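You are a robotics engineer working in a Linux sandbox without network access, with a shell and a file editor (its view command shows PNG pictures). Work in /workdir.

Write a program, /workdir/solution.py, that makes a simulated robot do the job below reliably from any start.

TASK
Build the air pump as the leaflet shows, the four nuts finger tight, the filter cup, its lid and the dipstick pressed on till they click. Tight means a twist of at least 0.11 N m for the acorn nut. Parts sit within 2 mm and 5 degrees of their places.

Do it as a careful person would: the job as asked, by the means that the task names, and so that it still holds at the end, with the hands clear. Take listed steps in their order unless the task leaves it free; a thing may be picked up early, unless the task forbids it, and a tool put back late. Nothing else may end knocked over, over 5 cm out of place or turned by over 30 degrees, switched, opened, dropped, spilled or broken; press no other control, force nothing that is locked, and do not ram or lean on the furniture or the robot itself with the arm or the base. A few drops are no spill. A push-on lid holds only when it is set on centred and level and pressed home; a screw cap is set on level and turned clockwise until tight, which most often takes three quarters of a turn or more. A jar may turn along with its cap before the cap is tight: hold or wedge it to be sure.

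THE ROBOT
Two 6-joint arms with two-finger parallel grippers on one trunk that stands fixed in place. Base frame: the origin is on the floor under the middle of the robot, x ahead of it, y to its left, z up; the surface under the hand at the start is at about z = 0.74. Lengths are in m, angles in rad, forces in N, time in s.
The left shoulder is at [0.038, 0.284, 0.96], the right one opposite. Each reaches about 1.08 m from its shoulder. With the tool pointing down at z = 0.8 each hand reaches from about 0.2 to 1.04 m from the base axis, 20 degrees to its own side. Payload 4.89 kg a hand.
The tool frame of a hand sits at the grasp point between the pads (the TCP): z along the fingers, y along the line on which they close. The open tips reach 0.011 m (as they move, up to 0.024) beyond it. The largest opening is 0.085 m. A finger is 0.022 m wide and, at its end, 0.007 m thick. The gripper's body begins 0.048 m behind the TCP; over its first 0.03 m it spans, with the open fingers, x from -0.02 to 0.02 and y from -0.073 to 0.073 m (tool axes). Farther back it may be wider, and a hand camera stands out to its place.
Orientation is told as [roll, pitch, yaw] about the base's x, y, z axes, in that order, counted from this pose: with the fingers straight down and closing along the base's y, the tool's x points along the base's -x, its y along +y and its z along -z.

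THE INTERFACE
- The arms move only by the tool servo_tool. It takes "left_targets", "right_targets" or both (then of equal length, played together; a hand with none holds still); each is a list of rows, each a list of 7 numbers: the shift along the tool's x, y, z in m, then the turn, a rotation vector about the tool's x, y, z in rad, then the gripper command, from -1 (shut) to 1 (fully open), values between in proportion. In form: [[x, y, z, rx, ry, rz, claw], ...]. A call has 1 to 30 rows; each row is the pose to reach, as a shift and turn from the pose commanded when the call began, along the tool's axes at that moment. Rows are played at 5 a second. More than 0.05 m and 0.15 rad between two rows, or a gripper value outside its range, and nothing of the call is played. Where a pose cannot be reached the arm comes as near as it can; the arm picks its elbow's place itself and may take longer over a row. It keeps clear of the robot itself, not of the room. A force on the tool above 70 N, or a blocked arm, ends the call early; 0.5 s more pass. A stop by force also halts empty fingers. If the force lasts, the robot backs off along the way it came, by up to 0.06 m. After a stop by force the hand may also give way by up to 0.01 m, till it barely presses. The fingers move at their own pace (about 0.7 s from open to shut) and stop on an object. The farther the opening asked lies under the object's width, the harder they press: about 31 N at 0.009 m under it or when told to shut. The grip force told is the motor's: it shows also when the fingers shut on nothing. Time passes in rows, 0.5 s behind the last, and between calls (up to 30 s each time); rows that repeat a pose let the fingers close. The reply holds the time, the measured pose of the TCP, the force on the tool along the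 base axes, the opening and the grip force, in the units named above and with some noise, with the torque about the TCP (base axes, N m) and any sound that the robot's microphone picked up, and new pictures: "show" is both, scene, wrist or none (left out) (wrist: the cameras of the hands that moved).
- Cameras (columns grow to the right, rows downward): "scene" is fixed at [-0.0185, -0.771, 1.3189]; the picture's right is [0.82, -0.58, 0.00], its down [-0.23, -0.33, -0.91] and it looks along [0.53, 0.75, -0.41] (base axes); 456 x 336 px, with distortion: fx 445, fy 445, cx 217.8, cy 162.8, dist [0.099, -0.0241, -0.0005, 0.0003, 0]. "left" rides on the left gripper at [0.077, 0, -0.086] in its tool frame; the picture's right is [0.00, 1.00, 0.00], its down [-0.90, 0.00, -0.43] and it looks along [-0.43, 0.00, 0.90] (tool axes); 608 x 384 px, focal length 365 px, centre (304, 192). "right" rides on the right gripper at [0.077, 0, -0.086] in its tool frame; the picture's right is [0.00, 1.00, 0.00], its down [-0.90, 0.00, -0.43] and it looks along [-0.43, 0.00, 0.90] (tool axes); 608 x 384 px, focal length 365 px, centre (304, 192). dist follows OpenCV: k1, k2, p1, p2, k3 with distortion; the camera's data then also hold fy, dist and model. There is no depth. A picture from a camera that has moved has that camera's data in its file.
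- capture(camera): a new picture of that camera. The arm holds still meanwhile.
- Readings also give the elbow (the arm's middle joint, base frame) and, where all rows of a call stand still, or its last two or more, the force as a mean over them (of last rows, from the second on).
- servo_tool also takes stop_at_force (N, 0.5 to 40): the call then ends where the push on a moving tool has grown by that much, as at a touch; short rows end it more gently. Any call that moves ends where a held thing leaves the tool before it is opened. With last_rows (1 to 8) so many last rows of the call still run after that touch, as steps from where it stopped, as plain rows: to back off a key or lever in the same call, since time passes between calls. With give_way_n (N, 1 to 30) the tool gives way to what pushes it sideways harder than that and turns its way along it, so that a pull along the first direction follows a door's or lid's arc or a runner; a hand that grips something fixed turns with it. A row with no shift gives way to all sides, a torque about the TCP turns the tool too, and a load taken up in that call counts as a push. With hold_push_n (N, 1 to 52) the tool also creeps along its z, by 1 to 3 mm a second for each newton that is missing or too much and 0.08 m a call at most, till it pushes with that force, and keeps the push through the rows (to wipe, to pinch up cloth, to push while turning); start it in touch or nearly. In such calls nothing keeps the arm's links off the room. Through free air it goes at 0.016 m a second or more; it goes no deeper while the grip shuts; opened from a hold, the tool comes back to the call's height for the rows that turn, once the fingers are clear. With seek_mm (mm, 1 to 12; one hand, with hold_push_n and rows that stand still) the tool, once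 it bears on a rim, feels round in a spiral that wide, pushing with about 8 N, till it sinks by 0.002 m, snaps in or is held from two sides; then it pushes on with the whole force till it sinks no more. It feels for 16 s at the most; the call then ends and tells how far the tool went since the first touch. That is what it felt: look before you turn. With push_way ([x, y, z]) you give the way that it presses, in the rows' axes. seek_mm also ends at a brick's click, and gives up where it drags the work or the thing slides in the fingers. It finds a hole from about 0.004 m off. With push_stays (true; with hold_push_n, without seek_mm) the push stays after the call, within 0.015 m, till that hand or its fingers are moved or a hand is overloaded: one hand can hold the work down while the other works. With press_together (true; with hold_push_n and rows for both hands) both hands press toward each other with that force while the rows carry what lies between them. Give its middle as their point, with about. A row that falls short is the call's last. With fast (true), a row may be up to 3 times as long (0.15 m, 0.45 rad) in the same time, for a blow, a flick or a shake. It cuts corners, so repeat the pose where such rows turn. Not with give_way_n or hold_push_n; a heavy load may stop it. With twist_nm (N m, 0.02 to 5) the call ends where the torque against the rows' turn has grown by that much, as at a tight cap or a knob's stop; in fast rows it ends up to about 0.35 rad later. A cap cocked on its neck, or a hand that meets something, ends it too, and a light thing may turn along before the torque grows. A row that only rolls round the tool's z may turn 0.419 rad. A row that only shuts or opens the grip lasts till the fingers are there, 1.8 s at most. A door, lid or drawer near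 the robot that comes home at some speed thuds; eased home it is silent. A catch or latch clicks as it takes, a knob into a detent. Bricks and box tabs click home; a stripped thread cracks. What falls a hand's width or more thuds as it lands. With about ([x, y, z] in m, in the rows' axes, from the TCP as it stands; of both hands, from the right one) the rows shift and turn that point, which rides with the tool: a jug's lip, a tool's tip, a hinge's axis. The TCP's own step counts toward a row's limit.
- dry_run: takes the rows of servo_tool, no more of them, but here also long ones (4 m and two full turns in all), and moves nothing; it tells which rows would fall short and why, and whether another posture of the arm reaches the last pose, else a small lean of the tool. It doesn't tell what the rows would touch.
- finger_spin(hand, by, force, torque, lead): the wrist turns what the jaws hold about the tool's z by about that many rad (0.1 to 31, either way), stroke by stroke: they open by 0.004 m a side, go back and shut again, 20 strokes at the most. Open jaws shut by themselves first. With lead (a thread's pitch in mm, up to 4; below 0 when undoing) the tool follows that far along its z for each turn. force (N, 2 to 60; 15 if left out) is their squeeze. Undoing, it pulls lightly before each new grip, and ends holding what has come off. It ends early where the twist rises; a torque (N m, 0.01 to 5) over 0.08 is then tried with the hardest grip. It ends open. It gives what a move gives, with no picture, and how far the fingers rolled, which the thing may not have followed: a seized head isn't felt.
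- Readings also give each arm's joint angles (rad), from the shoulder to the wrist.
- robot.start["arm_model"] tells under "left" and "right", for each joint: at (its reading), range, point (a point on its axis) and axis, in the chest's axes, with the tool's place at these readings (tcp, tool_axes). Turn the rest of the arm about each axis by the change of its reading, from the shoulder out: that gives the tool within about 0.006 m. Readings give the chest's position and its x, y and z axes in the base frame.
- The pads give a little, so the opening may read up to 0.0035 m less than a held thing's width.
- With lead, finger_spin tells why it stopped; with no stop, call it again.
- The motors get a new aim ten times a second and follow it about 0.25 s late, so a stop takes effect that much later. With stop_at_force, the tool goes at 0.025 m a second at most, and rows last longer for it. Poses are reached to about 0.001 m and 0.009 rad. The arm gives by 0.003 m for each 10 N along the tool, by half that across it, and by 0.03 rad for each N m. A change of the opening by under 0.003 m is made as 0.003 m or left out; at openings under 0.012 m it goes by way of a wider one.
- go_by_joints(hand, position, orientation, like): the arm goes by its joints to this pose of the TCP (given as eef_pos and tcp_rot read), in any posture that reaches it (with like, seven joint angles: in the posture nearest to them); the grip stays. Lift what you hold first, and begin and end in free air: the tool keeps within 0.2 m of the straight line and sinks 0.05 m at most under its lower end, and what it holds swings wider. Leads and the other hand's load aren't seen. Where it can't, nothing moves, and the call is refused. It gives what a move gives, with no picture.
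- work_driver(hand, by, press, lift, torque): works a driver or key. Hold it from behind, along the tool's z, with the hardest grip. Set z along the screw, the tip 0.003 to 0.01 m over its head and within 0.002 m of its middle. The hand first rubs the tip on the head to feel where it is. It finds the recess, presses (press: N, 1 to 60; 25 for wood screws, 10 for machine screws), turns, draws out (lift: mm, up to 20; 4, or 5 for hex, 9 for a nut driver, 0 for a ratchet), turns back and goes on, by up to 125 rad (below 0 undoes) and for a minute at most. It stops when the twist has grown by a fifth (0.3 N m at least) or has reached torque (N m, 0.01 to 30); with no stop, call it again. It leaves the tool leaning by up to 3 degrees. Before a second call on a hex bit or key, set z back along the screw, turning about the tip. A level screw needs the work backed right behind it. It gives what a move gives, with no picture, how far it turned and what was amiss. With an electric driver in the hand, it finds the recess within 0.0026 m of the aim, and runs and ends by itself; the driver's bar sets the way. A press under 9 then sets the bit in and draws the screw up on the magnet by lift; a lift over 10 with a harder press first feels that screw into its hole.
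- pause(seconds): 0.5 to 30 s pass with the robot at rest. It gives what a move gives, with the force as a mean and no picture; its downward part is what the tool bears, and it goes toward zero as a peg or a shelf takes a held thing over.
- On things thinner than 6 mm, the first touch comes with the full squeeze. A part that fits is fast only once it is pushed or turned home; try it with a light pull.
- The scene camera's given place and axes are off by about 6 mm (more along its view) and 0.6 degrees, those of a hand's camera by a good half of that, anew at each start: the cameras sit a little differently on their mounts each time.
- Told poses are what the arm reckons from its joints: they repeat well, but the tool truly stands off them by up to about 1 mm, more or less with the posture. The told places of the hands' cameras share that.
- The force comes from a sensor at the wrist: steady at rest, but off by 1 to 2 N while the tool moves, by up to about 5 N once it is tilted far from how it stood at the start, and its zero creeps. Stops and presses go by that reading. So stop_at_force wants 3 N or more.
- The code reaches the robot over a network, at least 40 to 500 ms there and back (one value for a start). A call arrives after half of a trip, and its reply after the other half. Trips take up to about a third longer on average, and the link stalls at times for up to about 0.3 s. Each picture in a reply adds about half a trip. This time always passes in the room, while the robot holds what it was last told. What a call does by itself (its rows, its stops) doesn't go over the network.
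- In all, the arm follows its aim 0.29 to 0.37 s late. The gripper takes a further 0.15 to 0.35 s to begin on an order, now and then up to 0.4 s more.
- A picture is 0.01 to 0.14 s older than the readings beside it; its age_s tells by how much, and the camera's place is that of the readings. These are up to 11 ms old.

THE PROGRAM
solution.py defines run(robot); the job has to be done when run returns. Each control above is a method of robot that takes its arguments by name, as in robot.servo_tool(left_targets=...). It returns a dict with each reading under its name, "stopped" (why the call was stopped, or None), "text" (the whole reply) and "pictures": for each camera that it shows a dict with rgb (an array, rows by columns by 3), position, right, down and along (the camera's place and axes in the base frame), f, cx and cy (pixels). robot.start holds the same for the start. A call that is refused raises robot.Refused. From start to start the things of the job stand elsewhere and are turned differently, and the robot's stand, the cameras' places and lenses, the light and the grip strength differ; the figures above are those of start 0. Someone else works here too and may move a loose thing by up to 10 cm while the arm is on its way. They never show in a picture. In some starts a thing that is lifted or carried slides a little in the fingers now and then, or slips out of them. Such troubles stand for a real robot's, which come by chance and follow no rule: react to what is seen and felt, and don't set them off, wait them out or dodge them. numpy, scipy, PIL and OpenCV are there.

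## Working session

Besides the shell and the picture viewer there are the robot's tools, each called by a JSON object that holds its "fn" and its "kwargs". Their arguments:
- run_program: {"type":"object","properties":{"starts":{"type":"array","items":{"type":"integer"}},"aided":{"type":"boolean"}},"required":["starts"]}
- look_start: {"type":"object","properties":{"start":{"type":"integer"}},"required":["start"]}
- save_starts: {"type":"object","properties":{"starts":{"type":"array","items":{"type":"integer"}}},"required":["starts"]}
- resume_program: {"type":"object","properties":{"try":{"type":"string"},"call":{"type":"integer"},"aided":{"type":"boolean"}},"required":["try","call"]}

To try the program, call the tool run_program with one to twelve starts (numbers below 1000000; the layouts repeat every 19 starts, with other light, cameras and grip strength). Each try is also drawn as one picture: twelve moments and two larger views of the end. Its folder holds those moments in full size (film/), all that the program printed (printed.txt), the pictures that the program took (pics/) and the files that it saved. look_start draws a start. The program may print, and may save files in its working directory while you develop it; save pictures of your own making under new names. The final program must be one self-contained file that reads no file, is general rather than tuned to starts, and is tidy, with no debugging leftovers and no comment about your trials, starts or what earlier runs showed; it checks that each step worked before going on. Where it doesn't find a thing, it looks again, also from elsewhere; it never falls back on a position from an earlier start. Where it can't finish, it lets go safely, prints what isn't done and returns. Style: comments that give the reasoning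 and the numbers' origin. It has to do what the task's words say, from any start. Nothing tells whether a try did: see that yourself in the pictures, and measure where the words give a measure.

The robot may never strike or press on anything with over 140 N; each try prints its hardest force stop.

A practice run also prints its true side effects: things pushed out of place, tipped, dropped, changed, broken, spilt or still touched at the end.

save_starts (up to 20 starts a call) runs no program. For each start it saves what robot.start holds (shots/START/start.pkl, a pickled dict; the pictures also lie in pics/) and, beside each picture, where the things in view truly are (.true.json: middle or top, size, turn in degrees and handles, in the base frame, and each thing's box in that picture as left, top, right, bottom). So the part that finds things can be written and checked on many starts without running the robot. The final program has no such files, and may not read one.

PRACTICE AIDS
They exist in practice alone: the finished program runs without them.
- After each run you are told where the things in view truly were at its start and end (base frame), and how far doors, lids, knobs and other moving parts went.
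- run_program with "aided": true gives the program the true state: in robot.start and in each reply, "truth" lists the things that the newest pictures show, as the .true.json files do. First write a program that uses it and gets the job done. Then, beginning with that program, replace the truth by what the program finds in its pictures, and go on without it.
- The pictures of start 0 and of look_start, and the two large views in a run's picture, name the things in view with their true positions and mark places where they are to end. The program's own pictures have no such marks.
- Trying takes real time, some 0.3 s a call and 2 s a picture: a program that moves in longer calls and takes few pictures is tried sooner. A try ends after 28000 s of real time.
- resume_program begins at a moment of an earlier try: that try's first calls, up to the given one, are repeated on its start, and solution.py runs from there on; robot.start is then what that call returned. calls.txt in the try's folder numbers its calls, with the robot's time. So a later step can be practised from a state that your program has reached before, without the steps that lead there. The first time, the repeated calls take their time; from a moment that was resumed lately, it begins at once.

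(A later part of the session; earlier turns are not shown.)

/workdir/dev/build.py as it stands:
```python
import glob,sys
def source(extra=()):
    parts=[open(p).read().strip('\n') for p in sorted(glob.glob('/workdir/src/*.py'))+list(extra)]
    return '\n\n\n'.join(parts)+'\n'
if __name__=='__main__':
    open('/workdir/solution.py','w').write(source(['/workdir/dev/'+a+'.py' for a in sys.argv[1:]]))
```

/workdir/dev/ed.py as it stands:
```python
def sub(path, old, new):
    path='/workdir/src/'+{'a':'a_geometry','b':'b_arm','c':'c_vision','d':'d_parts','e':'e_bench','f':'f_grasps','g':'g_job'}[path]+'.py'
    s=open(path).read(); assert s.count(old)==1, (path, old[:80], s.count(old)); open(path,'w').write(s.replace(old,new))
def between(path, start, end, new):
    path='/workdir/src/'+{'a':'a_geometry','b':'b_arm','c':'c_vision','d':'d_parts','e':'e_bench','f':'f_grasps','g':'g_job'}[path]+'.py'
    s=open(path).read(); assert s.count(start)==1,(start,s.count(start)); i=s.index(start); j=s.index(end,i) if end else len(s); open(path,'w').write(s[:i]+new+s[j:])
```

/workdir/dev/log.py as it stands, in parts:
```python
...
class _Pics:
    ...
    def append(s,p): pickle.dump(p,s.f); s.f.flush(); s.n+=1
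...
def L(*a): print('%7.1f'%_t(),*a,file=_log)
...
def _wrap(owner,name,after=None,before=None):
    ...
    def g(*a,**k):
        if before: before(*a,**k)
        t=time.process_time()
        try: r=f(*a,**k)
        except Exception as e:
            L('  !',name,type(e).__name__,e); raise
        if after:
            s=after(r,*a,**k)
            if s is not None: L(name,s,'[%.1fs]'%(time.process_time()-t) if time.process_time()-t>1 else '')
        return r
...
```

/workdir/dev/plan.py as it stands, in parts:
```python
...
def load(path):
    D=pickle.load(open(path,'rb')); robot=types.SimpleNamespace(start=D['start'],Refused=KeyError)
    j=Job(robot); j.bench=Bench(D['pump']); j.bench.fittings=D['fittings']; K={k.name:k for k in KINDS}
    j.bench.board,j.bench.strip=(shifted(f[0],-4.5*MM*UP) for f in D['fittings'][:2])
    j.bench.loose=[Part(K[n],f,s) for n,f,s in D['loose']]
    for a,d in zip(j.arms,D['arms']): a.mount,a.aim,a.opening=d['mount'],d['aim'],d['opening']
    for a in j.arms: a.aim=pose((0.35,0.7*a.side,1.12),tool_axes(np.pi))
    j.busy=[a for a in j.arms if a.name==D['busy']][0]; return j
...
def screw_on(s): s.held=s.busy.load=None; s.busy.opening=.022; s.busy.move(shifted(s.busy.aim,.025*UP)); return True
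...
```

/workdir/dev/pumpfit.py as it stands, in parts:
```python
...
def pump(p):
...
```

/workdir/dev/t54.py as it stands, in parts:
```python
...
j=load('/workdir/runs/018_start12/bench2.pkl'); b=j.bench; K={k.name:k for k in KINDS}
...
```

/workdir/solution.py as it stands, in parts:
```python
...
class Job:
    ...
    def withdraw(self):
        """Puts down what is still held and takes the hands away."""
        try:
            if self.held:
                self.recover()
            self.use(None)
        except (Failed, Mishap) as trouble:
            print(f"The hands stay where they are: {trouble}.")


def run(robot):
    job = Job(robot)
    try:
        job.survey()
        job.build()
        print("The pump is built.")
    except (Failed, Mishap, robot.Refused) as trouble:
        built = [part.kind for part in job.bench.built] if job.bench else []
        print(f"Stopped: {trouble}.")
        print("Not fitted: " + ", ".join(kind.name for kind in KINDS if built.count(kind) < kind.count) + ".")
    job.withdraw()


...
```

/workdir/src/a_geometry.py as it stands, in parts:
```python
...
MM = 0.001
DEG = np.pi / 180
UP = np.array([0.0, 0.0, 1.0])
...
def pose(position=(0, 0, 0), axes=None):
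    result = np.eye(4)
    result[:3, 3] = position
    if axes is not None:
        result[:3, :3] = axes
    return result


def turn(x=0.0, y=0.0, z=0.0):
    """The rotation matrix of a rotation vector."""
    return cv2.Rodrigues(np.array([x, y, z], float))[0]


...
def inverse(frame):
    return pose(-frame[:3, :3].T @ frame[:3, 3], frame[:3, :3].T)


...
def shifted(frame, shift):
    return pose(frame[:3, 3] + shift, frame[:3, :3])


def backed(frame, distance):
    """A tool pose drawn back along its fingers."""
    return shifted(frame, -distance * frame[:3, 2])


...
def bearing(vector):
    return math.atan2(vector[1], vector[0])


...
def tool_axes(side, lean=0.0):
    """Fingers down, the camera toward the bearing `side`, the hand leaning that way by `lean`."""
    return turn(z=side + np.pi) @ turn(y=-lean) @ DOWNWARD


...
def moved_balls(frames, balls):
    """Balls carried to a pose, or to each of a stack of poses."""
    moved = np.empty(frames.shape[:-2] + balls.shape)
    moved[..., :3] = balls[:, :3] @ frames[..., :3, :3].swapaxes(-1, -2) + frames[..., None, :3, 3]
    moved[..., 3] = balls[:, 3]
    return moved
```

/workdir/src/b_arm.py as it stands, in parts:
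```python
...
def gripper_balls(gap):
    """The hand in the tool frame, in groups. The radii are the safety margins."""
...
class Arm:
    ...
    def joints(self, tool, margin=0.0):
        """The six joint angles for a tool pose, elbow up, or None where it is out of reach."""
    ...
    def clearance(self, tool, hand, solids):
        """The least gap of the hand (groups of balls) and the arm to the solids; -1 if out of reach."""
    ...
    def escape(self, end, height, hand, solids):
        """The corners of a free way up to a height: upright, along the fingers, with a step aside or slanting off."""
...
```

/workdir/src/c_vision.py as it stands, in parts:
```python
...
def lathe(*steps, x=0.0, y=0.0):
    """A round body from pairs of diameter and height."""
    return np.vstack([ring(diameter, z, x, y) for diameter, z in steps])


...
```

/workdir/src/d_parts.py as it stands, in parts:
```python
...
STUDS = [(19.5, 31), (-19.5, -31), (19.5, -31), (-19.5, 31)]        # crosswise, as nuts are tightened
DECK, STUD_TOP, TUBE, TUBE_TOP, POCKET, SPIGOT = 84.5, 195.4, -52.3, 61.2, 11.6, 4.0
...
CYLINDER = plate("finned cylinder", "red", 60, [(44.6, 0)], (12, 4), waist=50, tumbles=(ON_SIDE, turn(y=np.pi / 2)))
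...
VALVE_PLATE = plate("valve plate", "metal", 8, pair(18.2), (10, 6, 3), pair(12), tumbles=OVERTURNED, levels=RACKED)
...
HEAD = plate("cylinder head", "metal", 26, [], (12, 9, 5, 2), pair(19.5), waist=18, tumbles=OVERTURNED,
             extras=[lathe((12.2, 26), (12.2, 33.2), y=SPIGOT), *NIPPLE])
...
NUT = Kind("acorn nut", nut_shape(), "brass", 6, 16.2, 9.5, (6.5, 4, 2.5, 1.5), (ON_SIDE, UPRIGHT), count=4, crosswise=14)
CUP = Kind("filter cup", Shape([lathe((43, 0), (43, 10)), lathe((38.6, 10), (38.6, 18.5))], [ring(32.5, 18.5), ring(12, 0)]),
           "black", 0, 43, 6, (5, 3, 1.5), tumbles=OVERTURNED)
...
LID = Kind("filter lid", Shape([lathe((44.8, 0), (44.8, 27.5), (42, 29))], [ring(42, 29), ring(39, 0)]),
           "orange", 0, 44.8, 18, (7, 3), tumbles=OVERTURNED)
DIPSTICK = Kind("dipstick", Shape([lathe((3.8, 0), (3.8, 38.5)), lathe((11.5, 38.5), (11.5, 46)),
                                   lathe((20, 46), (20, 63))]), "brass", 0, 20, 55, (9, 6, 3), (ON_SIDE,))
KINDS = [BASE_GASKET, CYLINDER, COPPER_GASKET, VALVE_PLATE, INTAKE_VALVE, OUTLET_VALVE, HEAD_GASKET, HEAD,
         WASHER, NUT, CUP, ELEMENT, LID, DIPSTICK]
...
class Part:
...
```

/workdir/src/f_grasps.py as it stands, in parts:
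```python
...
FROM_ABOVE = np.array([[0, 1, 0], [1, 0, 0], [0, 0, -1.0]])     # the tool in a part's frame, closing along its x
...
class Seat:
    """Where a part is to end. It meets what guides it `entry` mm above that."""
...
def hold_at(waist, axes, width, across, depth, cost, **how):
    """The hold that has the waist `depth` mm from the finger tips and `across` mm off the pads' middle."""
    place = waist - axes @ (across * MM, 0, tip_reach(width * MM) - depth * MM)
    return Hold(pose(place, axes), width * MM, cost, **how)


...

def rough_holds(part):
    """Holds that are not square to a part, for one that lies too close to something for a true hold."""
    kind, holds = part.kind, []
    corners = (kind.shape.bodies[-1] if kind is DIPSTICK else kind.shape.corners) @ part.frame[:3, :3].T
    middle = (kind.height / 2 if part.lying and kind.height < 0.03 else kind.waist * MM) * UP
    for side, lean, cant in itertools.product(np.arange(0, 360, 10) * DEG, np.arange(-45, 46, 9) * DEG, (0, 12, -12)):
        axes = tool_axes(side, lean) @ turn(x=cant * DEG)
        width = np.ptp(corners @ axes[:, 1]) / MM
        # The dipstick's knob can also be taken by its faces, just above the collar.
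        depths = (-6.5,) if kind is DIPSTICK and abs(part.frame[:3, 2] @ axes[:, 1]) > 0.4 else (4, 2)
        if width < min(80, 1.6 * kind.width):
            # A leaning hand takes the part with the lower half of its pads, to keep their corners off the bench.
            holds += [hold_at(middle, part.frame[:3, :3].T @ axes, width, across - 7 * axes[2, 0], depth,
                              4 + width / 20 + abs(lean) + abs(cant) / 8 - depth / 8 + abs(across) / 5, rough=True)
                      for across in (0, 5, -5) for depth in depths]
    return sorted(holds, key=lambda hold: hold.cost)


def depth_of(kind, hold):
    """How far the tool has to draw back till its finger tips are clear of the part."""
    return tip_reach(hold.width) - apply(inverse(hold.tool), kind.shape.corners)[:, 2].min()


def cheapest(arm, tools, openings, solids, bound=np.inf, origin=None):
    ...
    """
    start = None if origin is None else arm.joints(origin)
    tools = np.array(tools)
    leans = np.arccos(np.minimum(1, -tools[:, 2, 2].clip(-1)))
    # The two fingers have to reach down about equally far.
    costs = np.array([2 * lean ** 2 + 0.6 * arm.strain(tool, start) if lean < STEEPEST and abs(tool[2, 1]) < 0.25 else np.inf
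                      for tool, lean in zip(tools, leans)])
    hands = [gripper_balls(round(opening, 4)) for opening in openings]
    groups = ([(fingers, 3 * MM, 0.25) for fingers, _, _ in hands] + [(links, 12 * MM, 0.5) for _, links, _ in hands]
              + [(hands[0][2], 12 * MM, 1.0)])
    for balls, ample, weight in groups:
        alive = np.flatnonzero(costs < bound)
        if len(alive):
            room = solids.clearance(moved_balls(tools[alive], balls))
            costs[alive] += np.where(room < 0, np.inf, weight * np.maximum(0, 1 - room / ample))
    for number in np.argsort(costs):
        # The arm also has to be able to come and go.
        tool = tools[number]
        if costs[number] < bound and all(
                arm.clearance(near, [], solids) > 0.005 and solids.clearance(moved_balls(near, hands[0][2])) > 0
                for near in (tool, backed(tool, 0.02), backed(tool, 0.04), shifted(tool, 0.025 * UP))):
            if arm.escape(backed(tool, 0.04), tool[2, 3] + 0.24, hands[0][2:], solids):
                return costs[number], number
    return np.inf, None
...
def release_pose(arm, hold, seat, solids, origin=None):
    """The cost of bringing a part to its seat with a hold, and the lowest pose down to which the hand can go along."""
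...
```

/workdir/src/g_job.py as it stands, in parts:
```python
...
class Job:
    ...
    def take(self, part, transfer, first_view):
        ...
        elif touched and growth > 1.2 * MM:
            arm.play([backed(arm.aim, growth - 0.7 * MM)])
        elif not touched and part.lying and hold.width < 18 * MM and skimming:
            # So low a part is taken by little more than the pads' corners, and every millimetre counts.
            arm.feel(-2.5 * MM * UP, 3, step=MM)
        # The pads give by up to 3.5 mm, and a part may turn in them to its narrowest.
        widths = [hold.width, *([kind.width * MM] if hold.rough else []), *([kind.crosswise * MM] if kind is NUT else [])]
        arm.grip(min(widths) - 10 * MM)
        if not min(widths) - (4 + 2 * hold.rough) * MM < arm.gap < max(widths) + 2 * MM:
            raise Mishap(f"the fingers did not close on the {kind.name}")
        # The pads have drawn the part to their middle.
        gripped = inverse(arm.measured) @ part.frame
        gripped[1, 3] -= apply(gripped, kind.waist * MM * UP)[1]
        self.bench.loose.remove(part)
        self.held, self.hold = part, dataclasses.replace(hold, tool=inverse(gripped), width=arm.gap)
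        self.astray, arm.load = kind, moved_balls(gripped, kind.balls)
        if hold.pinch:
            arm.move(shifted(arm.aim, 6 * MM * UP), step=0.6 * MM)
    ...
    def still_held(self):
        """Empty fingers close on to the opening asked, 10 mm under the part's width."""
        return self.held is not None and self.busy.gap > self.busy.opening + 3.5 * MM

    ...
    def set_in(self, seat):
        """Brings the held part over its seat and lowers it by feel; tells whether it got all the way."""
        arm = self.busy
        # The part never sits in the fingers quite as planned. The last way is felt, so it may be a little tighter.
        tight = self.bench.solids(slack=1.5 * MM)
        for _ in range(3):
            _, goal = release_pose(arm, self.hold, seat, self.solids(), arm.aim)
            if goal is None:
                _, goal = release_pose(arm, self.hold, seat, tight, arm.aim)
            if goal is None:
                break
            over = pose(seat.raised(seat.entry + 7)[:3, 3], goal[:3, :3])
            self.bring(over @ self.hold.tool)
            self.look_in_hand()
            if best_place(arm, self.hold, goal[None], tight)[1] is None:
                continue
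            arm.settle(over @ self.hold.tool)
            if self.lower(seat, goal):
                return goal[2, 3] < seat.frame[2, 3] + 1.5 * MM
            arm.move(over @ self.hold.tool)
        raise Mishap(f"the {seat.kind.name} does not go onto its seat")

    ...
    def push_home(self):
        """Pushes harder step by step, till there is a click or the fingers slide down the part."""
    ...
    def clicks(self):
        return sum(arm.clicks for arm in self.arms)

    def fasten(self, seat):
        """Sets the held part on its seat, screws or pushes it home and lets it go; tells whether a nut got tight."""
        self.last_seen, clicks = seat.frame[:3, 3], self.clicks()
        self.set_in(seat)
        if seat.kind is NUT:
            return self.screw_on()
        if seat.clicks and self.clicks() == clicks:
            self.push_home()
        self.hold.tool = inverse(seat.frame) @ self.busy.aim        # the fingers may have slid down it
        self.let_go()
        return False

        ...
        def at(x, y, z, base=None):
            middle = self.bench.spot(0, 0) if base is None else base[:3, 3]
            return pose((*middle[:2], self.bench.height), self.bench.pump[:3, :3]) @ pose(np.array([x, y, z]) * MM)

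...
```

```bash
cd /workdir/dev && python3 - <<'E'
from ed import *
between('f','def rough_holds(part):','def depth_of(','''def rough_holds(part):
    """Holds that are not square to a part, for one that lies too close to something for a true hold."""
    kind, holds = part.kind, []
    # What the fingers may take: its corners, the height of its middle, and its width. Both in mm.
    handles = [(kind.shape.corners, kind.height / MM / 2 if part.lying and kind.height < 0.03 else kind.waist, kind.width)]
    if kind is DIPSTICK and part.lying:
        handles.append((lathe((3.8, 0), (3.8, 10)) * MM, 5, 3.8))       # the end of its rod
    for (corners, middle, size), side, lean, cant in itertools.product(
            handles, np.arange(0, 360, 10) * DEG, np.arange(-54, 55, 9) * DEG, (0, 12, -12)):
        axes = tool_axes(side, lean) @ turn(x=cant * DEG)
        width = np.ptp(corners @ part.frame[:3, :3].T @ axes[:, 1]) / MM
        if width < min(80, 1.6 * size):
            # A leaning hand takes the part with the lower half of its pads, to keep their corners off the bench.
            holds += [hold_at(middle * MM * UP, part.frame[:3, :3].T @ axes, width, across - 7 * axes[2, 0], depth,
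                              4 + width / size + abs(lean) + abs(cant) / 8 - depth / 8 + abs(across) / 5 + 2 * (size < 5), rough=True)
                      for across in (0, 5, -5) for depth in (4, 2)]
    return sorted(holds, key=lambda hold: hold.cost)


''')
sub('g','''        if not min(widths) - (4 + 2 * hold.rough) * MM < arm.gap < max(widths) + 2 * MM:
''','''        if not (min(widths) + arm.opening) / 2 < arm.gap < max(widths) + 2 * MM:
''')
sub('g','''self.busy.gap > self.busy.opening + 3.5 * MM''','''self.busy.gap > (self.hold.width + self.busy.opening) / 2''')
E
OMP_NUM_THREADS=1 timeout 560 python3 plan.py -v 018_start12 2>&1 | grep -v bring | tail -8 | cut -c1-200
```

```text
  filter element  seat  left   cost 0.3 open 42 ov12 pick [ -65. -150.   17.] side 165 lean  0 place +0 side-180 lean  0 0.0s
  filter lid      seat  left   cost 0.2 open 57 ov18 pick [-126. -381.   18.] side 150 lean  0 place +0 side-180 lean  0 0.0s
  NONE dipstick [ 86. -16.  10.]
  NONE dipstick [ 86. -16.  10.]
  NONE dipstick [ 86. -16.  10.]
  dipstick        bench left  rough cost 14.6 open 17 ov7 pick [ 86. -16.  10.] side -90 lean 54 place [-140.   55.   10.] side -86 lean 54 2.6s
  dipstick        seat  right  cost 5.4 open 32 ov16 pick [-140.    0.   10.] side  90 lean 36 place +2 side-180 lean 54 0.3s
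  cpu 80 sim 768 transfers 30 rows/high [415 206]
```

```bash
cd /workdir/dev && python3 - <<'E'
from ed import *
sub('f','''    groups = ([(fingers, 3 * MM, 0.25) for fingers, _, _ in hands] + [(links, 12 * MM, 0.5) for _, links, _ in hands]
              + [(hands[0][2], 12 * MM, 1.0)])
    for balls, ample, weight in groups:
        alive = np.flatnonzero(costs < bound)
        if len(alive):
            room = solids.clearance(moved_balls(tools[alive], balls))
            costs[alive] += np.where(room < 0, np.inf, weight * np.maximum(0, 1 - room / ample))
''','''    # For each group: the least room, ample room, and the cost of lacking it. The fingers have little margin to give up.
    groups = ([(fingers, max(0, solids.slack - 1.5 * MM), 3 * MM, 0.25) for fingers, _, _ in hands]
              + [(links, 0, 12 * MM, 0.5) for _, links, _ in hands] + [(hands[0][2], 0, 12 * MM, 1.0)])
    for balls, least, ample, weight in groups:
        alive = np.flatnonzero(costs < bound)
        if len(alive):
            room = solids.clearance(moved_balls(tools[alive], balls)) - least
            costs[alive] += np.where(room < 0, np.inf, weight * np.maximum(0, 1 - room / ample))
''')
E
cat > t56.py <<'E'
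from t54 import *
solids=b.solids([ds,el]); arm=j.arms[0]; R=[]
for h in rough_holds(ds):
    t=ds.frame@h.tool
    if h.width<.01 and arm.joints(t,.08) is not None:
        G=gripper_balls(round(h.width+.006,3)); g=[round(solids.clearance(moved_balls(t,g))/MM,1) for g in G]; a=arm.clearance(t,[],solids)/MM
        R.append((min(*g,a-5),h,t,g,G))
for m,h,t,g,G in sorted(R,key=lambda r:-r[0])[:6]:
    q=arm.joints(t)
    print('side %.0f z %s w %.1f cost %.1f'%(bearing(t[:3,0])/DEG,t[:3,2],h.width/MM,h.cost),'q',q,g,[round(arm.clearance(n,[],solids)/MM,1) for n in (t,backed(t,.02),backed(t,.04),shifted(t,.025*UP))],
              [round(solids.clearance(moved_balls(n,G[2]))/MM,1) for n in (backed(t,.02),backed(t,.04),shifted(t,.025*UP))],[round(solids.clearance(moved_balls(shifted(t,.025*UP),g))/MM,1) for g in G],bool(arm.escape(backed(t,.04),t[2,3]+.24,G[2:],solids)))
E
OMP_NUM_THREADS=1 python3 t56.py | sed 's/np.float64//g; s/np.int64//g'
```

```text
side -100 z [ 0.07 -0.82 -0.57] w 4.4 cost 10.4 q [-0.24  1.09  1.1   1.97  0.63  1.15] [(-1.4), (-1.0), (9.8)] [(30.0), (30.0), (30.0), (30.0)] [(14.2), (25.0), (24.3)] [(0.5), (-1.0), (24.3)] True
side -110 z [-0.04 -0.72 -0.69] w 5.0 cost 10.4 q [-0.2   1.11  0.96  1.81  0.8   1.  ] [(-1.5), (-1.0), (13.2)] [(30.0), (30.0), (30.0), (30.0)] [(18.8), (24.5), (14.6)] [(1.5), (-0.4), (14.6)] True
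side -90 z [-0.   -0.81 -0.59] w 4.5 cost 8.9 q [-0.23  1.12  1.01  1.82  0.67  1.18] [(0.1), (-2.5), (11.8)] [(30.0), (30.0), (30.0), (30.0)] [(17.2), (22.6), (23.5)] [(2.6), (-0.6), (23.5)] True
side -100 z [ 0.07 -0.82 -0.57] w 4.4 cost 10.1 q [-0.24  1.1   1.1   1.98  0.63  1.15] [(-2.5), (-2.3), (8.7)] [(30.0), (30.0), (30.0), (30.0)] [(13.4), (23.6), (23.2)] [(0.6), (-2.8), (23.2)] True
side -110 z [-0.08 -0.81 -0.57] w 4.8 cost 10.5 q [-0.22  1.16  0.89  1.63  0.68  0.9 ] [(-0.3), (-2.5), (10.9)] [(30.0), (30.0), (30.0), (30.0)] [(14.9), (18.8), (22.6)] [(-0.3), (1.0), (22.6)] True
side -110 z [-0.04 -0.72 -0.69] w 5.0 cost 10.1 q [-0.2   1.11  0.96  1.81  0.8   1.  ] [(-2.9), (-2.1), (12.6)] [(30.0), (30.0), (30.0), (30.0)] [(18.3), (23.9), (14.0)] [(1.4), (-2.1), (14.0)] True
```

```bash
cd /workdir/dev && python3 - <<'E'
from ed import *
sub('f','''(lathe((3.8, 0), (3.8, 10)) * MM, 5, 3.8)''','''(lathe((3.8, 0), (3.8, 8)) * MM, 3, 3.8)''')
E
OMP_NUM_THREADS=1 python3 t56.py | sed 's/np.float64//g; s/np.int64//g' | head -3; (OMP_NUM_THREADS=1 timeout 1500 python3 plan.py all > /tmp/planall.txt 2>&1 &) ; sleep 500; cut -c1-170 /tmp/planall.txt
```

```text
side -100 z [ 0.07 -0.82 -0.57] w 4.3 cost 10.3 q [-0.24  1.09  1.1   1.97  0.63  1.14] [(-1.4), (1.0), (9.8)] [(30.0), (30.0), (30.0), (30.0)] [(14.3), (25.8), (25.9)] [(0.6), (0.9), (25.9)] True
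side -110 z [-0.04 -0.72 -0.69] w 4.8 cost 10.3 q [-0.21  1.11  0.96  1.81  0.8   0.99] [(-1.5), (1.0), (13.0)] [(30.0), (30.0), (30.0), (30.0)] [(18.7), (24.4), (15.7)] [(1.7), (1.6), (15.7)] True
side -120 z [-0.17 -0.7  -0.69] w 6.0 cost 10.6 q [-0.19  1.18  0.76  1.54  0.85  0.79] [(-1.7), (-2.3), (6.8)] [(30.0), (30.0), (30.0), (30.0)] [(10.3), (13.8), (15.9)] [(-1.7), (1.7), (15.9)] True
018_start10 [0.54 0.13]
  acorn nut       bench left   cost 8.1 open 28 ov10 pick [ -61. -192.    7.] side -90 lean 36 place [-125. -150.    0.] side -90 lean 54 0.3s
  dipstick        seat  right  cost 5.5 open 32 ov16 pick [-114. -230.   10.] side-166 lean 36 place +2 side-164 lean 54 0.4s
  cpu 60 sim 639 transfers 25 rows/high [388 214]
018_start12 [0.79 0.23]
  filter element  bench left  rough cost 10.6 open 46 ov15 pick [ 96. -40.  17.] side -50 lean 22 place [ -65. -150.    0.] side  40 lean 22 6.3s
  NONE dipstick [ 86. -16.  10.]
  NONE dipstick [ 86. -16.  10.]
  NONE dipstick [ 86. -16.  10.]
  dipstick        bench left  rough cost 13.4 open 16 ov6 pick [ 86. -16.  10.] side -90 lean 54 place [-140.   55.   10.] side -86 lean 54 3.7s
  dipstick        seat  right  cost 5.4 open 32 ov16 pick [-140.    0.   10.] side  90 lean 36 place +2 side-180 lean 54 0.3s
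  cpu 75 sim 766 transfers 30 rows/high [415 206]
018_start14 [ 0.44 -0.02]
  acorn nut       bench right  cost 7.8 open 28 ov12 pick [-110. -222.    7.] side 102 lean 54 place [-110. -225.    0.] side 130 lean 36 0.2s
  acorn nut       bench left   cost 8.2 open 28 ov10 pick [-140.   45.    7.] side  45 lean 36 place [-140.   45.    0.] side-130 lean 54 0.3s
  acorn nut       bench right  cost 8.3 open 28 ov12 pick [-140.  -45.    7.] side 135 lean 54 place [-140.  -45.    0.] side-170 lean 36 0.4s
  acorn nut       bench right  cost 7.8 open 28 ov10 pick [ -50. -240.    7.] side  45 lean 36 place [ -50. -240.    0.] side  90 lean 54 0.5s
  dipstick        seat  right  cost 5.5 open 32 ov16 pick [ -50. -180.   10.] side 135 lean 45 place +0 side-180 lean 45 0.4s
  cpu 64 sim 724 transfers 28 rows/high [447 209]
018_start15 [0.49 0.03]
  acorn nut       bench left   cost 7.7 open 28 ov10 pick [-76. -89.   7.] side-176 lean 36 place [-140.  -45.    0.] side -90 lean 54 0.3s
  acorn nut       bench right  cost 7.7 open 28 ov10 pick [ -80. -240.    7.] side  45 lean 36 place [ -50. -180.    0.] side  90 lean 54 0.4s
  dipstick        seat  left   cost 5.5 open 32 ov16 pick [-147. -133.   10.] side -91 lean 36 place +2 side 180 lean 54 0.3s
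  cpu 60 sim 662 transfers 27 rows/high [390 204]
023_start103 [0.54 0.08]
  acorn nut       bench right  cost 7.6 open 28 ov10 pick [ -34. -337.    7.] side-112 lean 36 place [ -80. -165.    0.] side 130 lean 54 0.3s
  dipstick        seat  right  cost 6.0 open 32 ov16 pick [ -91. -270.   10.] side -14 lean 36 place +2 side 180 lean 54 0.1s
  cpu 74 sim 657 transfers 28 rows/high [420 247]
023_start104 [ 0.44 -0.07]
  acorn nut       bench right  cost 9.6 open 28 ov11 pick [-106. -338.    7.] side 168 lean 45 place [ -35. -285.    0.] side 110 lean 45 0.5s
  acorn nut       bench left  rough cost 8.0 open 34 ov10 pick [74. 60.  7.] side  30 lean 18 place [100.  81.   7.] side 136 lean 18 5.1s
  acorn nut       bench left   cost 7.6 open 28 ov10 pick [100.  90.   7.] side  90 lean 36 place [-140.   30.    0.] side-110 lean 54 0.7s
  acorn nut       bench right  cost 7.7 open 28 ov10 pick [-140. -120.    7.] side  90 lean 36 place [-140. -120.    0.] side 130 lean 54 0.7s
  dipstick        seat  right  cost 6.8 open 32 ov16 pick [ -50. -150.   12.] side 141 lean 50 place +0 side 180 lean 54 0.2s
  cpu 65 sim 632 transfers 26 rows/high [448 231]
023_start106 [ 0.44 -0.02]
  acorn nut       bench left   cost 7.6 open 28 ov10 pick [-170.  -15.    7.] side  45 lean 36 place [-155.  -15.    0.] side-110 lean 54 0.5s
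  dipstick        seat  right  cost 5.4 open 32 ov16 pick [-140.  -75.   10.] side 135 lean 45 place +0 side-180 lean 45 0.5s
  cpu 73 sim 723 transfers 31 rows/high [389 215]
027_start168 [0.49 0.03]
  valve plate     seat  right  cost 5.1 open 85 ov23 pick [-37. 196.  24.] side 179 lean  5 place +12 side-180 lean 18 0.2s
  acorn nut       bench right  cost 7.8 open 28 ov10 pick [-148. -105.    7.] side -39 lean 36 place [-140. -135.    0.] side 110 lean 54 0.4s
  acorn nut       bench right  cost 7.6 open 28 ov10 pick [-194. -285.    7.] side 115 lean 36 place [-170. -255.    0.] side 130 lean 54 0.2s
  acorn nut       bench right  cost 7.7 open 28 ov10 pick [ -50. -240.    7.] side  45 lean 36 place [ -50. -225.    0.] side  90 lean 54 0.3s
  dipstick        seat  right  cost 5.6 open 32 ov16 pick [ -50. -150.   10.] side -45 lean 36 place +2 side-180 lean 54 0.1s
  NOWAY right [ 0.47 -0.13  0.82] [ 0.41 -0.09  0.8 ] [0.27 0.33 2.07 2.27 1.44 0.79] [ 0.76  0.47  2.18  2.67  2.2  -1.6 ]
Trying again: the right hand has no free way.
  dipstick        seat  right  cost 5.4 open 32 ov16 pick [ -50. -150.   10.] side  90 lean 36 place +2 side-180 lean 54 0.3s
  cpu 53 sim 662 transfers 28 rows/high [425 208]
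027_start169 [ 0.59 -0.02]
  copper gasket   seat  right  cost 5.4 open 85 ov18 pick [-36. 319.  21.] side-179 lean  4 place +12 side 180 lean 18 0.2s
  valve plate     seat  right  cost 5.0 open 85 ov23 pick [-36. 194.  23.] side-177 lean  2 place +12 side 180 lean 18 0.2s
  acorn nut       bench right  cost 7.6 open 28 ov10 pick [ -95. -315.    7.] side  90 lean 36 place [ -95. -315.    0.] side  70 lean 54 0.2s
  dipstick        seat  right  cost 5.4 open 32 ov16 pick [ -95. -135.   10.] side -45 lean 36 place +2 side 180 lean 54 0.2s
  cpu 64 sim 671 transfers 29 rows/high [450 237]
023_start113 [0.44 0.08]
  acorn nut       bench right  cost 8.9 open 28 ov10 pick [ -21. -314.    7.] side 122 lean 36 place [ -50. -330.    0.] side  90 lean 54 0.2s
  acorn nut       bench right  cost 8.1 open 28 ov10 pick [ -50. -330.    7.] side  45 lean 36 place [ -50. -330.    0.] side  90 lean 54 0.3s
  acorn nut       bench right  cost 8.8 open 28 ov12 pick [-140.  -45.    7.] side 135 lean 54 place [-140.  -45.    0.] side-110 lean 36 0.7s
  acorn nut       bench right rough cost 7.6 open 34 ov10 pick [ 53. -82.   7.] side -70 lean  9 place [-140.  -21.    7.] side 166 lean  9 5.7s
  acorn nut       bench right  cost 7.9 open 28 ov10 pick [-140.  -30.    7.] side -90 lean 36 place [-140.   30.    0.] side  90 lean 54 0.5s
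  dipstick        seat  right  cost 6.6 open 32 ov16 pick [ -89. -111.   10.] side   4 lean 36 place +24 side-150 lean 54 0.3s
  cpu 74 sim 711 transfers 27 rows/high [421 225]
024_start121 [0.69 0.03]
  acorn nut       bench right  cost 8.3 open 28 ov11 pick [ -86. -218.    7.] side-159 lean 45 place [ -65. -195.    0.] side-170 lean 45 0.4s
  dipstick        seat  right  cost 7.1 open 32 ov16 pick [ -49. -335.   10.] side-151 lean 36 place +0 side 180 lean 54 0.2s
  cpu 60 sim 594 transfers 25 rows/high [438 205]
024_start127 [ 0.59 -0.02]
  acorn nut       bench right  cost 7.5 open 28 ov10 pick [-118.  152.    7.] side-145 lean 36 place [-170.  135.    0.] side 110 lean 54 0.5s
  acorn nut       bench right  cost 7.8 open 28 ov10 pick [  66. -101.    7.] side-100 lean 36 place [-110. -120.    0.] side 110 lean 54 0.5s
  dipstick        seat  right  cost 5.2 open 32 ov16 pick [ -65. -189.   10.] side-152 lean 36 place +2 side 180 lean 54 0.3s
  cpu 51 sim 573 transfers 25 rows/high [387 220]
027_start153 [ 0.44 -0.02]
  acorn nut       bench left   cost 7.6 open 28 ov10 pick [-140.   15.    7.] side  90 lean 36 place [-140.   15.    0.] side-110 lean 54 0.3s
  acorn nut       bench right  cost 7.7 open 28 ov12 pick [-140.  -60.    7.] side 135 lean 54 place [-140.  -60.    0.] side-170 lean 36 0.7s
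  acorn nut       bench right  cost 8.2 open 28 ov12 pick [-125. -120.    7.] side 135 lean 54 place [-125. -120.    0.] side 170 lean 36 0.5s
  acorn nut       bench right  cost 8.2 open 28 ov12 pick [-125. -120.    7.] side 135 lean 54 place [-125. -120.    0.] side 170 lean 36 0.5s
  dipstick        seat  right  cost 4.9 open 32 ov16 pick [-110. -255.   10.] side 137 lean 42 place +0 side 180 lean 45 0.4s
  cpu 94 sim 656 transfers 29 rows/high [399 215]
026_start133 [0.54 0.08]
  acorn nut       bench left   cost 8.6 open 28 ov10 pick [ -73. -138.    7.] side   6 lean 36 place [ -65. -180.    0.] side -10 lean 54 0.4s
  acorn nut       bench right  cost 9.1 open 28 ov10 pick [ -50. -360.    7.] side  45 lean 36 place [ -65. -180.    0.] side  70 lean 54 0.5s
  dipstick        seat  right  cost 4.6 open 32 ov16 pick [-137. -137.   11.] side  68 lean 35 place +0 side 180 lean 45 0.5s
  cpu 72 sim 655 transfers 27 rows/high [389 207]
```

```bash
cd /workdir/dev && python3 - <<'E'
from ed import *
sub('g','''        """Brings the held part over its seat and lowers it by feel; tells whether it got all the way."""''','''        """Brings the held part over its seat and lowers it by feel; tells whether the hand can go along all the way."""''')
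sub('g','''return goal[2, 3] < seat.frame[2, 3] + 1.5 * MM''','''return goal[2, 3] < seat.frame[2, 3] + 2.5 * MM''')
sub('g','''        self.set_in(seat)
        if seat.kind is NUT:
            return self.screw_on()
        if seat.clicks and self.clicks() == clicks:
            self.push_home()
        self.hold.tool = inverse(seat.frame) @ self.busy.aim        # the fingers may have slid down it
''','''        down = self.set_in(seat)
        if seat.kind is NUT:
            return self.screw_on()
        if down and seat.clicks and self.clicks() == clicks:
            self.push_home()
            self.hold.tool = inverse(seat.frame) @ self.busy.aim        # the fingers may have slid down it
''')
E
cat > t57.py <<'E'
from plan import *
import plan
K={k.name:k for k in KINDS}
paths=list({int(p.split('start')[1].split('/')[0])%19:p for p in sorted(glob.glob('/workdir/runs/*/bench2.pkl'))}.items())
for n,p in sorted(paths):
    j=load(p); b=j.bench; b.loose=[]; at=lambda x,y,z:b.pump@pose(np.array((x,y,z))*MM)
    for k,z in((CYLINDER,86),(VALVE_PLATE,148),(HEAD,157.5)): b.built.append(Part(k,at(0,0,z)))
    for x,y in STUDS: b.built.append(Part(NUT,at(x,y,185)))
    out='%2d %s'%(n,b.pump[:2,3])
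    for seat in (Seat(CUP, at(0, SPIGOT, 183.5), 7.5, 28, clicks=True),Seat(LID, at(0,4,193.5), 22, 15, clicks=True),Seat(DIPSTICK, at(TUBE, 0, 15.2), 46, 0, clicks=True)):
        kind=seat.kind; top = kind.shape.bodies[-1][:, 2].max() * UP; solids=b.solids(); R=[]
        for lean in (0, 9, -9, 18, -18, 27, -27,36,-36):
            hold=hold_at(top, turn(x=lean * DEG) @ FROM_ABOVE, seat.span, 0, -11 * abs(np.sin(lean * DEG)), 0)
            for arm in j.arms:
                c,g=release_pose(arm,hold,seat,solids)
                if g is not None: R.append((round(c,1),arm.name[0],lean,round((g[2,3]-seat.frame[2,3])/MM)))
        b.built.append(Part(kind,seat.frame)); out+=' | '+' '.join('%.1f%s%d+%d'%r for r in sorted(R)[:2 if kind is DIPSTICK else 1])
    print(out)
E
sleep 120; tail -n +82 /tmp/planall.txt | grep -v "acorn" | cut -c1-170; OMP_NUM_THREADS=1 python3 t57.py
```

```text
  dipstick        seat  right  cost 4.6 open 32 ov16 pick [-137. -137.   11.] side  68 lean 35 place +0 side 180 lean 45 0.5s
  cpu 72 sim 655 transfers 27 rows/high [389 207]
026_start135 [0.49 0.03]
  dipstick        seat  right  cost 5.6 open 32 ov16 pick [ -50. -150.   10.] side -45 lean 36 place +2 side 180 lean 54 0.2s
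  NOWAY right [ 0.43 -0.11  0.79] [0.42 0.03 0.88] [ 0.71  0.49  2.2   2.74  2.2  -1.66] [0.94 0.57 2.17 3.43 2.28 0.67]
Trying again: the right hand has no free way.
  dipstick        seat  left   cost 5.6 open 32 ov16 pick [ -50. -150.   10.] side  90 lean 36 place +2 side 180 lean 54 0.9s
  cpu 77 sim 678 transfers 28 rows/high [423 206]
026_start136 [0.59 0.03]
  valve plate     seat  right  cost 5.1 open 85 ov23 pick [-37. 191.  24.] side 175 lean  4 place +12 side 180 lean 18 0.2s
  dipstick        seat  right  cost 5.3 open 32 ov16 pick [-115. -331.   10.] side 174 lean 36 place +2 side 180 lean 54 0.2s
  cpu 72 sim 640 transfers 27 rows/high [394 211]
026_start137 [ 0.44 -0.02]
  finned cylinder seat  left   cost 5.2 open 85 ov18 pick [-149.  297.   50.] side 155 lean  9 place +0 side-180 lean  9 0.2s
  dipstick        seat  right  cost 5.9 open 32 ov16 pick [ -50. -150.   11.] side 138 lean 49 place +0 side-180 lean 45 0.5s
  cpu 72 sim 641 transfers 28 rows/high [371 222]
026_start138 [0.49 0.08]
  dipstick        seat  right  cost 5.5 open 32 ov15 pick [-140. -105.   10.] side 135 lean 54 place +0 side 180 lean 36 0.3s
  cpu 46 sim 623 transfers 25 rows/high [407 213]
026_start139 [0.59 0.03]
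  copper gasket   seat  right  cost 5.9 open 85 ov18 pick [-36. 304.  21.] side 177 lean  4 place +12 side-180 lean 18 0.2s
  dipstick        seat  right  cost 5.5 open 32 ov16 pick [-167. -159.   10.] side -46 lean 36 place +2 side-180 lean 54 0.1s
  NOWAY right [ 0.44 -0.1   0.82] [ 0.4 -0.1  0.8] [ 0.48  0.36  2.02  2.22  1.67 -0.56] [ 0.77  0.44  2.22  2.65  2.2  -1.56]
Trying again: the right hand has no free way.
  dipstick        seat  right  cost 5.3 open 32 ov16 pick [-140. -120.   10.] side  90 lean 36 place +2 side-180 lean 54 0.3s
  cpu 57 sim 659 transfers 28 rows/high [407 212]
 0 [0.54 0.08] | 0.0l0+0 | 0.0l0+0 | 0.6l-27+0 0.6r-27+0
 1 [ 0.44 -0.02] | 0.0l0+0 | 0.0l0+0 | 0.6r-27+0 0.7l-27+0
 2 [0.49 0.03] | 0.0l0+0 | 0.0l0+0 | 0.6l-27+0 0.6r-27+0
 3 [0.59 0.03] | 0.0l0+0 | 0.0l0+0 | 0.6l-27+0 0.6r-27+0
 4 [ 0.44 -0.02] | 0.0l0+0 | 0.0l0+0 | 0.6r-27+0 0.7l-27+0
 5 [0.49 0.08] | 0.0l0+0 | 0.0l0+0 | 0.6l-27+0 0.7l-18+0
 6 [0.59 0.03] | 0.0l0+0 | 0.0l0+0 | 0.6l-27+0 0.6r-27+0
 7 [0.69 0.03] | 0.0l0+0 | 0.0l0+0 | 0.6l-27+0 0.6r-27+0
 8 [0.54 0.08] | 0.0l0+0 | 0.0l0+0 | 0.6l-27+0 0.6r-27+0
 9 [ 0.44 -0.07] | 0.0l0+0 | 0.0l0+0 | 0.6r-27+0 0.7r-18+0
10 [0.54 0.13] | 0.0l0+0 | 0.0l0+0 | 0.6l-27+0 0.7l-18+0
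11 [ 0.44 -0.02] | 0.0l0+0 | 0.0l0+0 | 0.6r-27+0 0.7l-27+0
12 [0.79 0.23] | 0.0l0+0 | 0.0l0+0 | 0.6l-27+0 0.6r-27+0
13 [ 0.59 -0.02] | 0.0l0+0 | 0.0l0+0 | 0.6l-27+0 0.6r-27+0
14 [ 0.44 -0.02] | 0.0l0+0 | 0.0l0+0 | 0.6r-27+0 0.7l-27+0
15 [0.49 0.03] | 0.0l0+0 | 0.0l0+0 | 0.6l-27+0 0.6r-27+0
16 [0.49 0.03] | 0.0l0+0 | 0.0l0+0 | 0.6l-27+0 0.6r-27+0
17 [ 0.59 -0.02] | 0.0l0+0 | 0.0l0+0 | 0.6l-27+0 0.6r-27+0
18 [0.44 0.08] | 0.0l0+0 | 0.0l0+0 | 0.6l-27+0 0.7l-18+0
```

```bash
cd /workdir/dev && python3 - <<'E'
from ed import *
sub('g','''        except (Failed, Mishap) as trouble:
            print(f"The hands stay''','''        except (Mishap, self.robot.Refused) as trouble:
            print(f"The hands stay''')
sub('g','''    except (Failed, Mishap, robot.Refused) as trouble:
''','''    except Exception as trouble:        # whatever it is, the hands have to let go and get clear
''')
s=open('log.py').read()
s=s.replace("L('  !',name,type(e).__name__,e); raise","L('  !',name,type(e).__name__,e)\n            if not isinstance(e,(Mishap,Failed)): L(traceback.format_exc())\n            raise")
open('log.py','w').write(s)
E
cd .. && python3 dev/build.py log && python3 -c "import ast;ast.parse(open('solution.py').read())" && rm -rf src_bak_0900 src_bak_0910 && cp -r src src_bak_1230; free -m | head -2; pgrep -fa python | head
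```

```text
               total        used        free      shared  buff/cache   available
Mem:            3984         379        3455          13         378        3605
```

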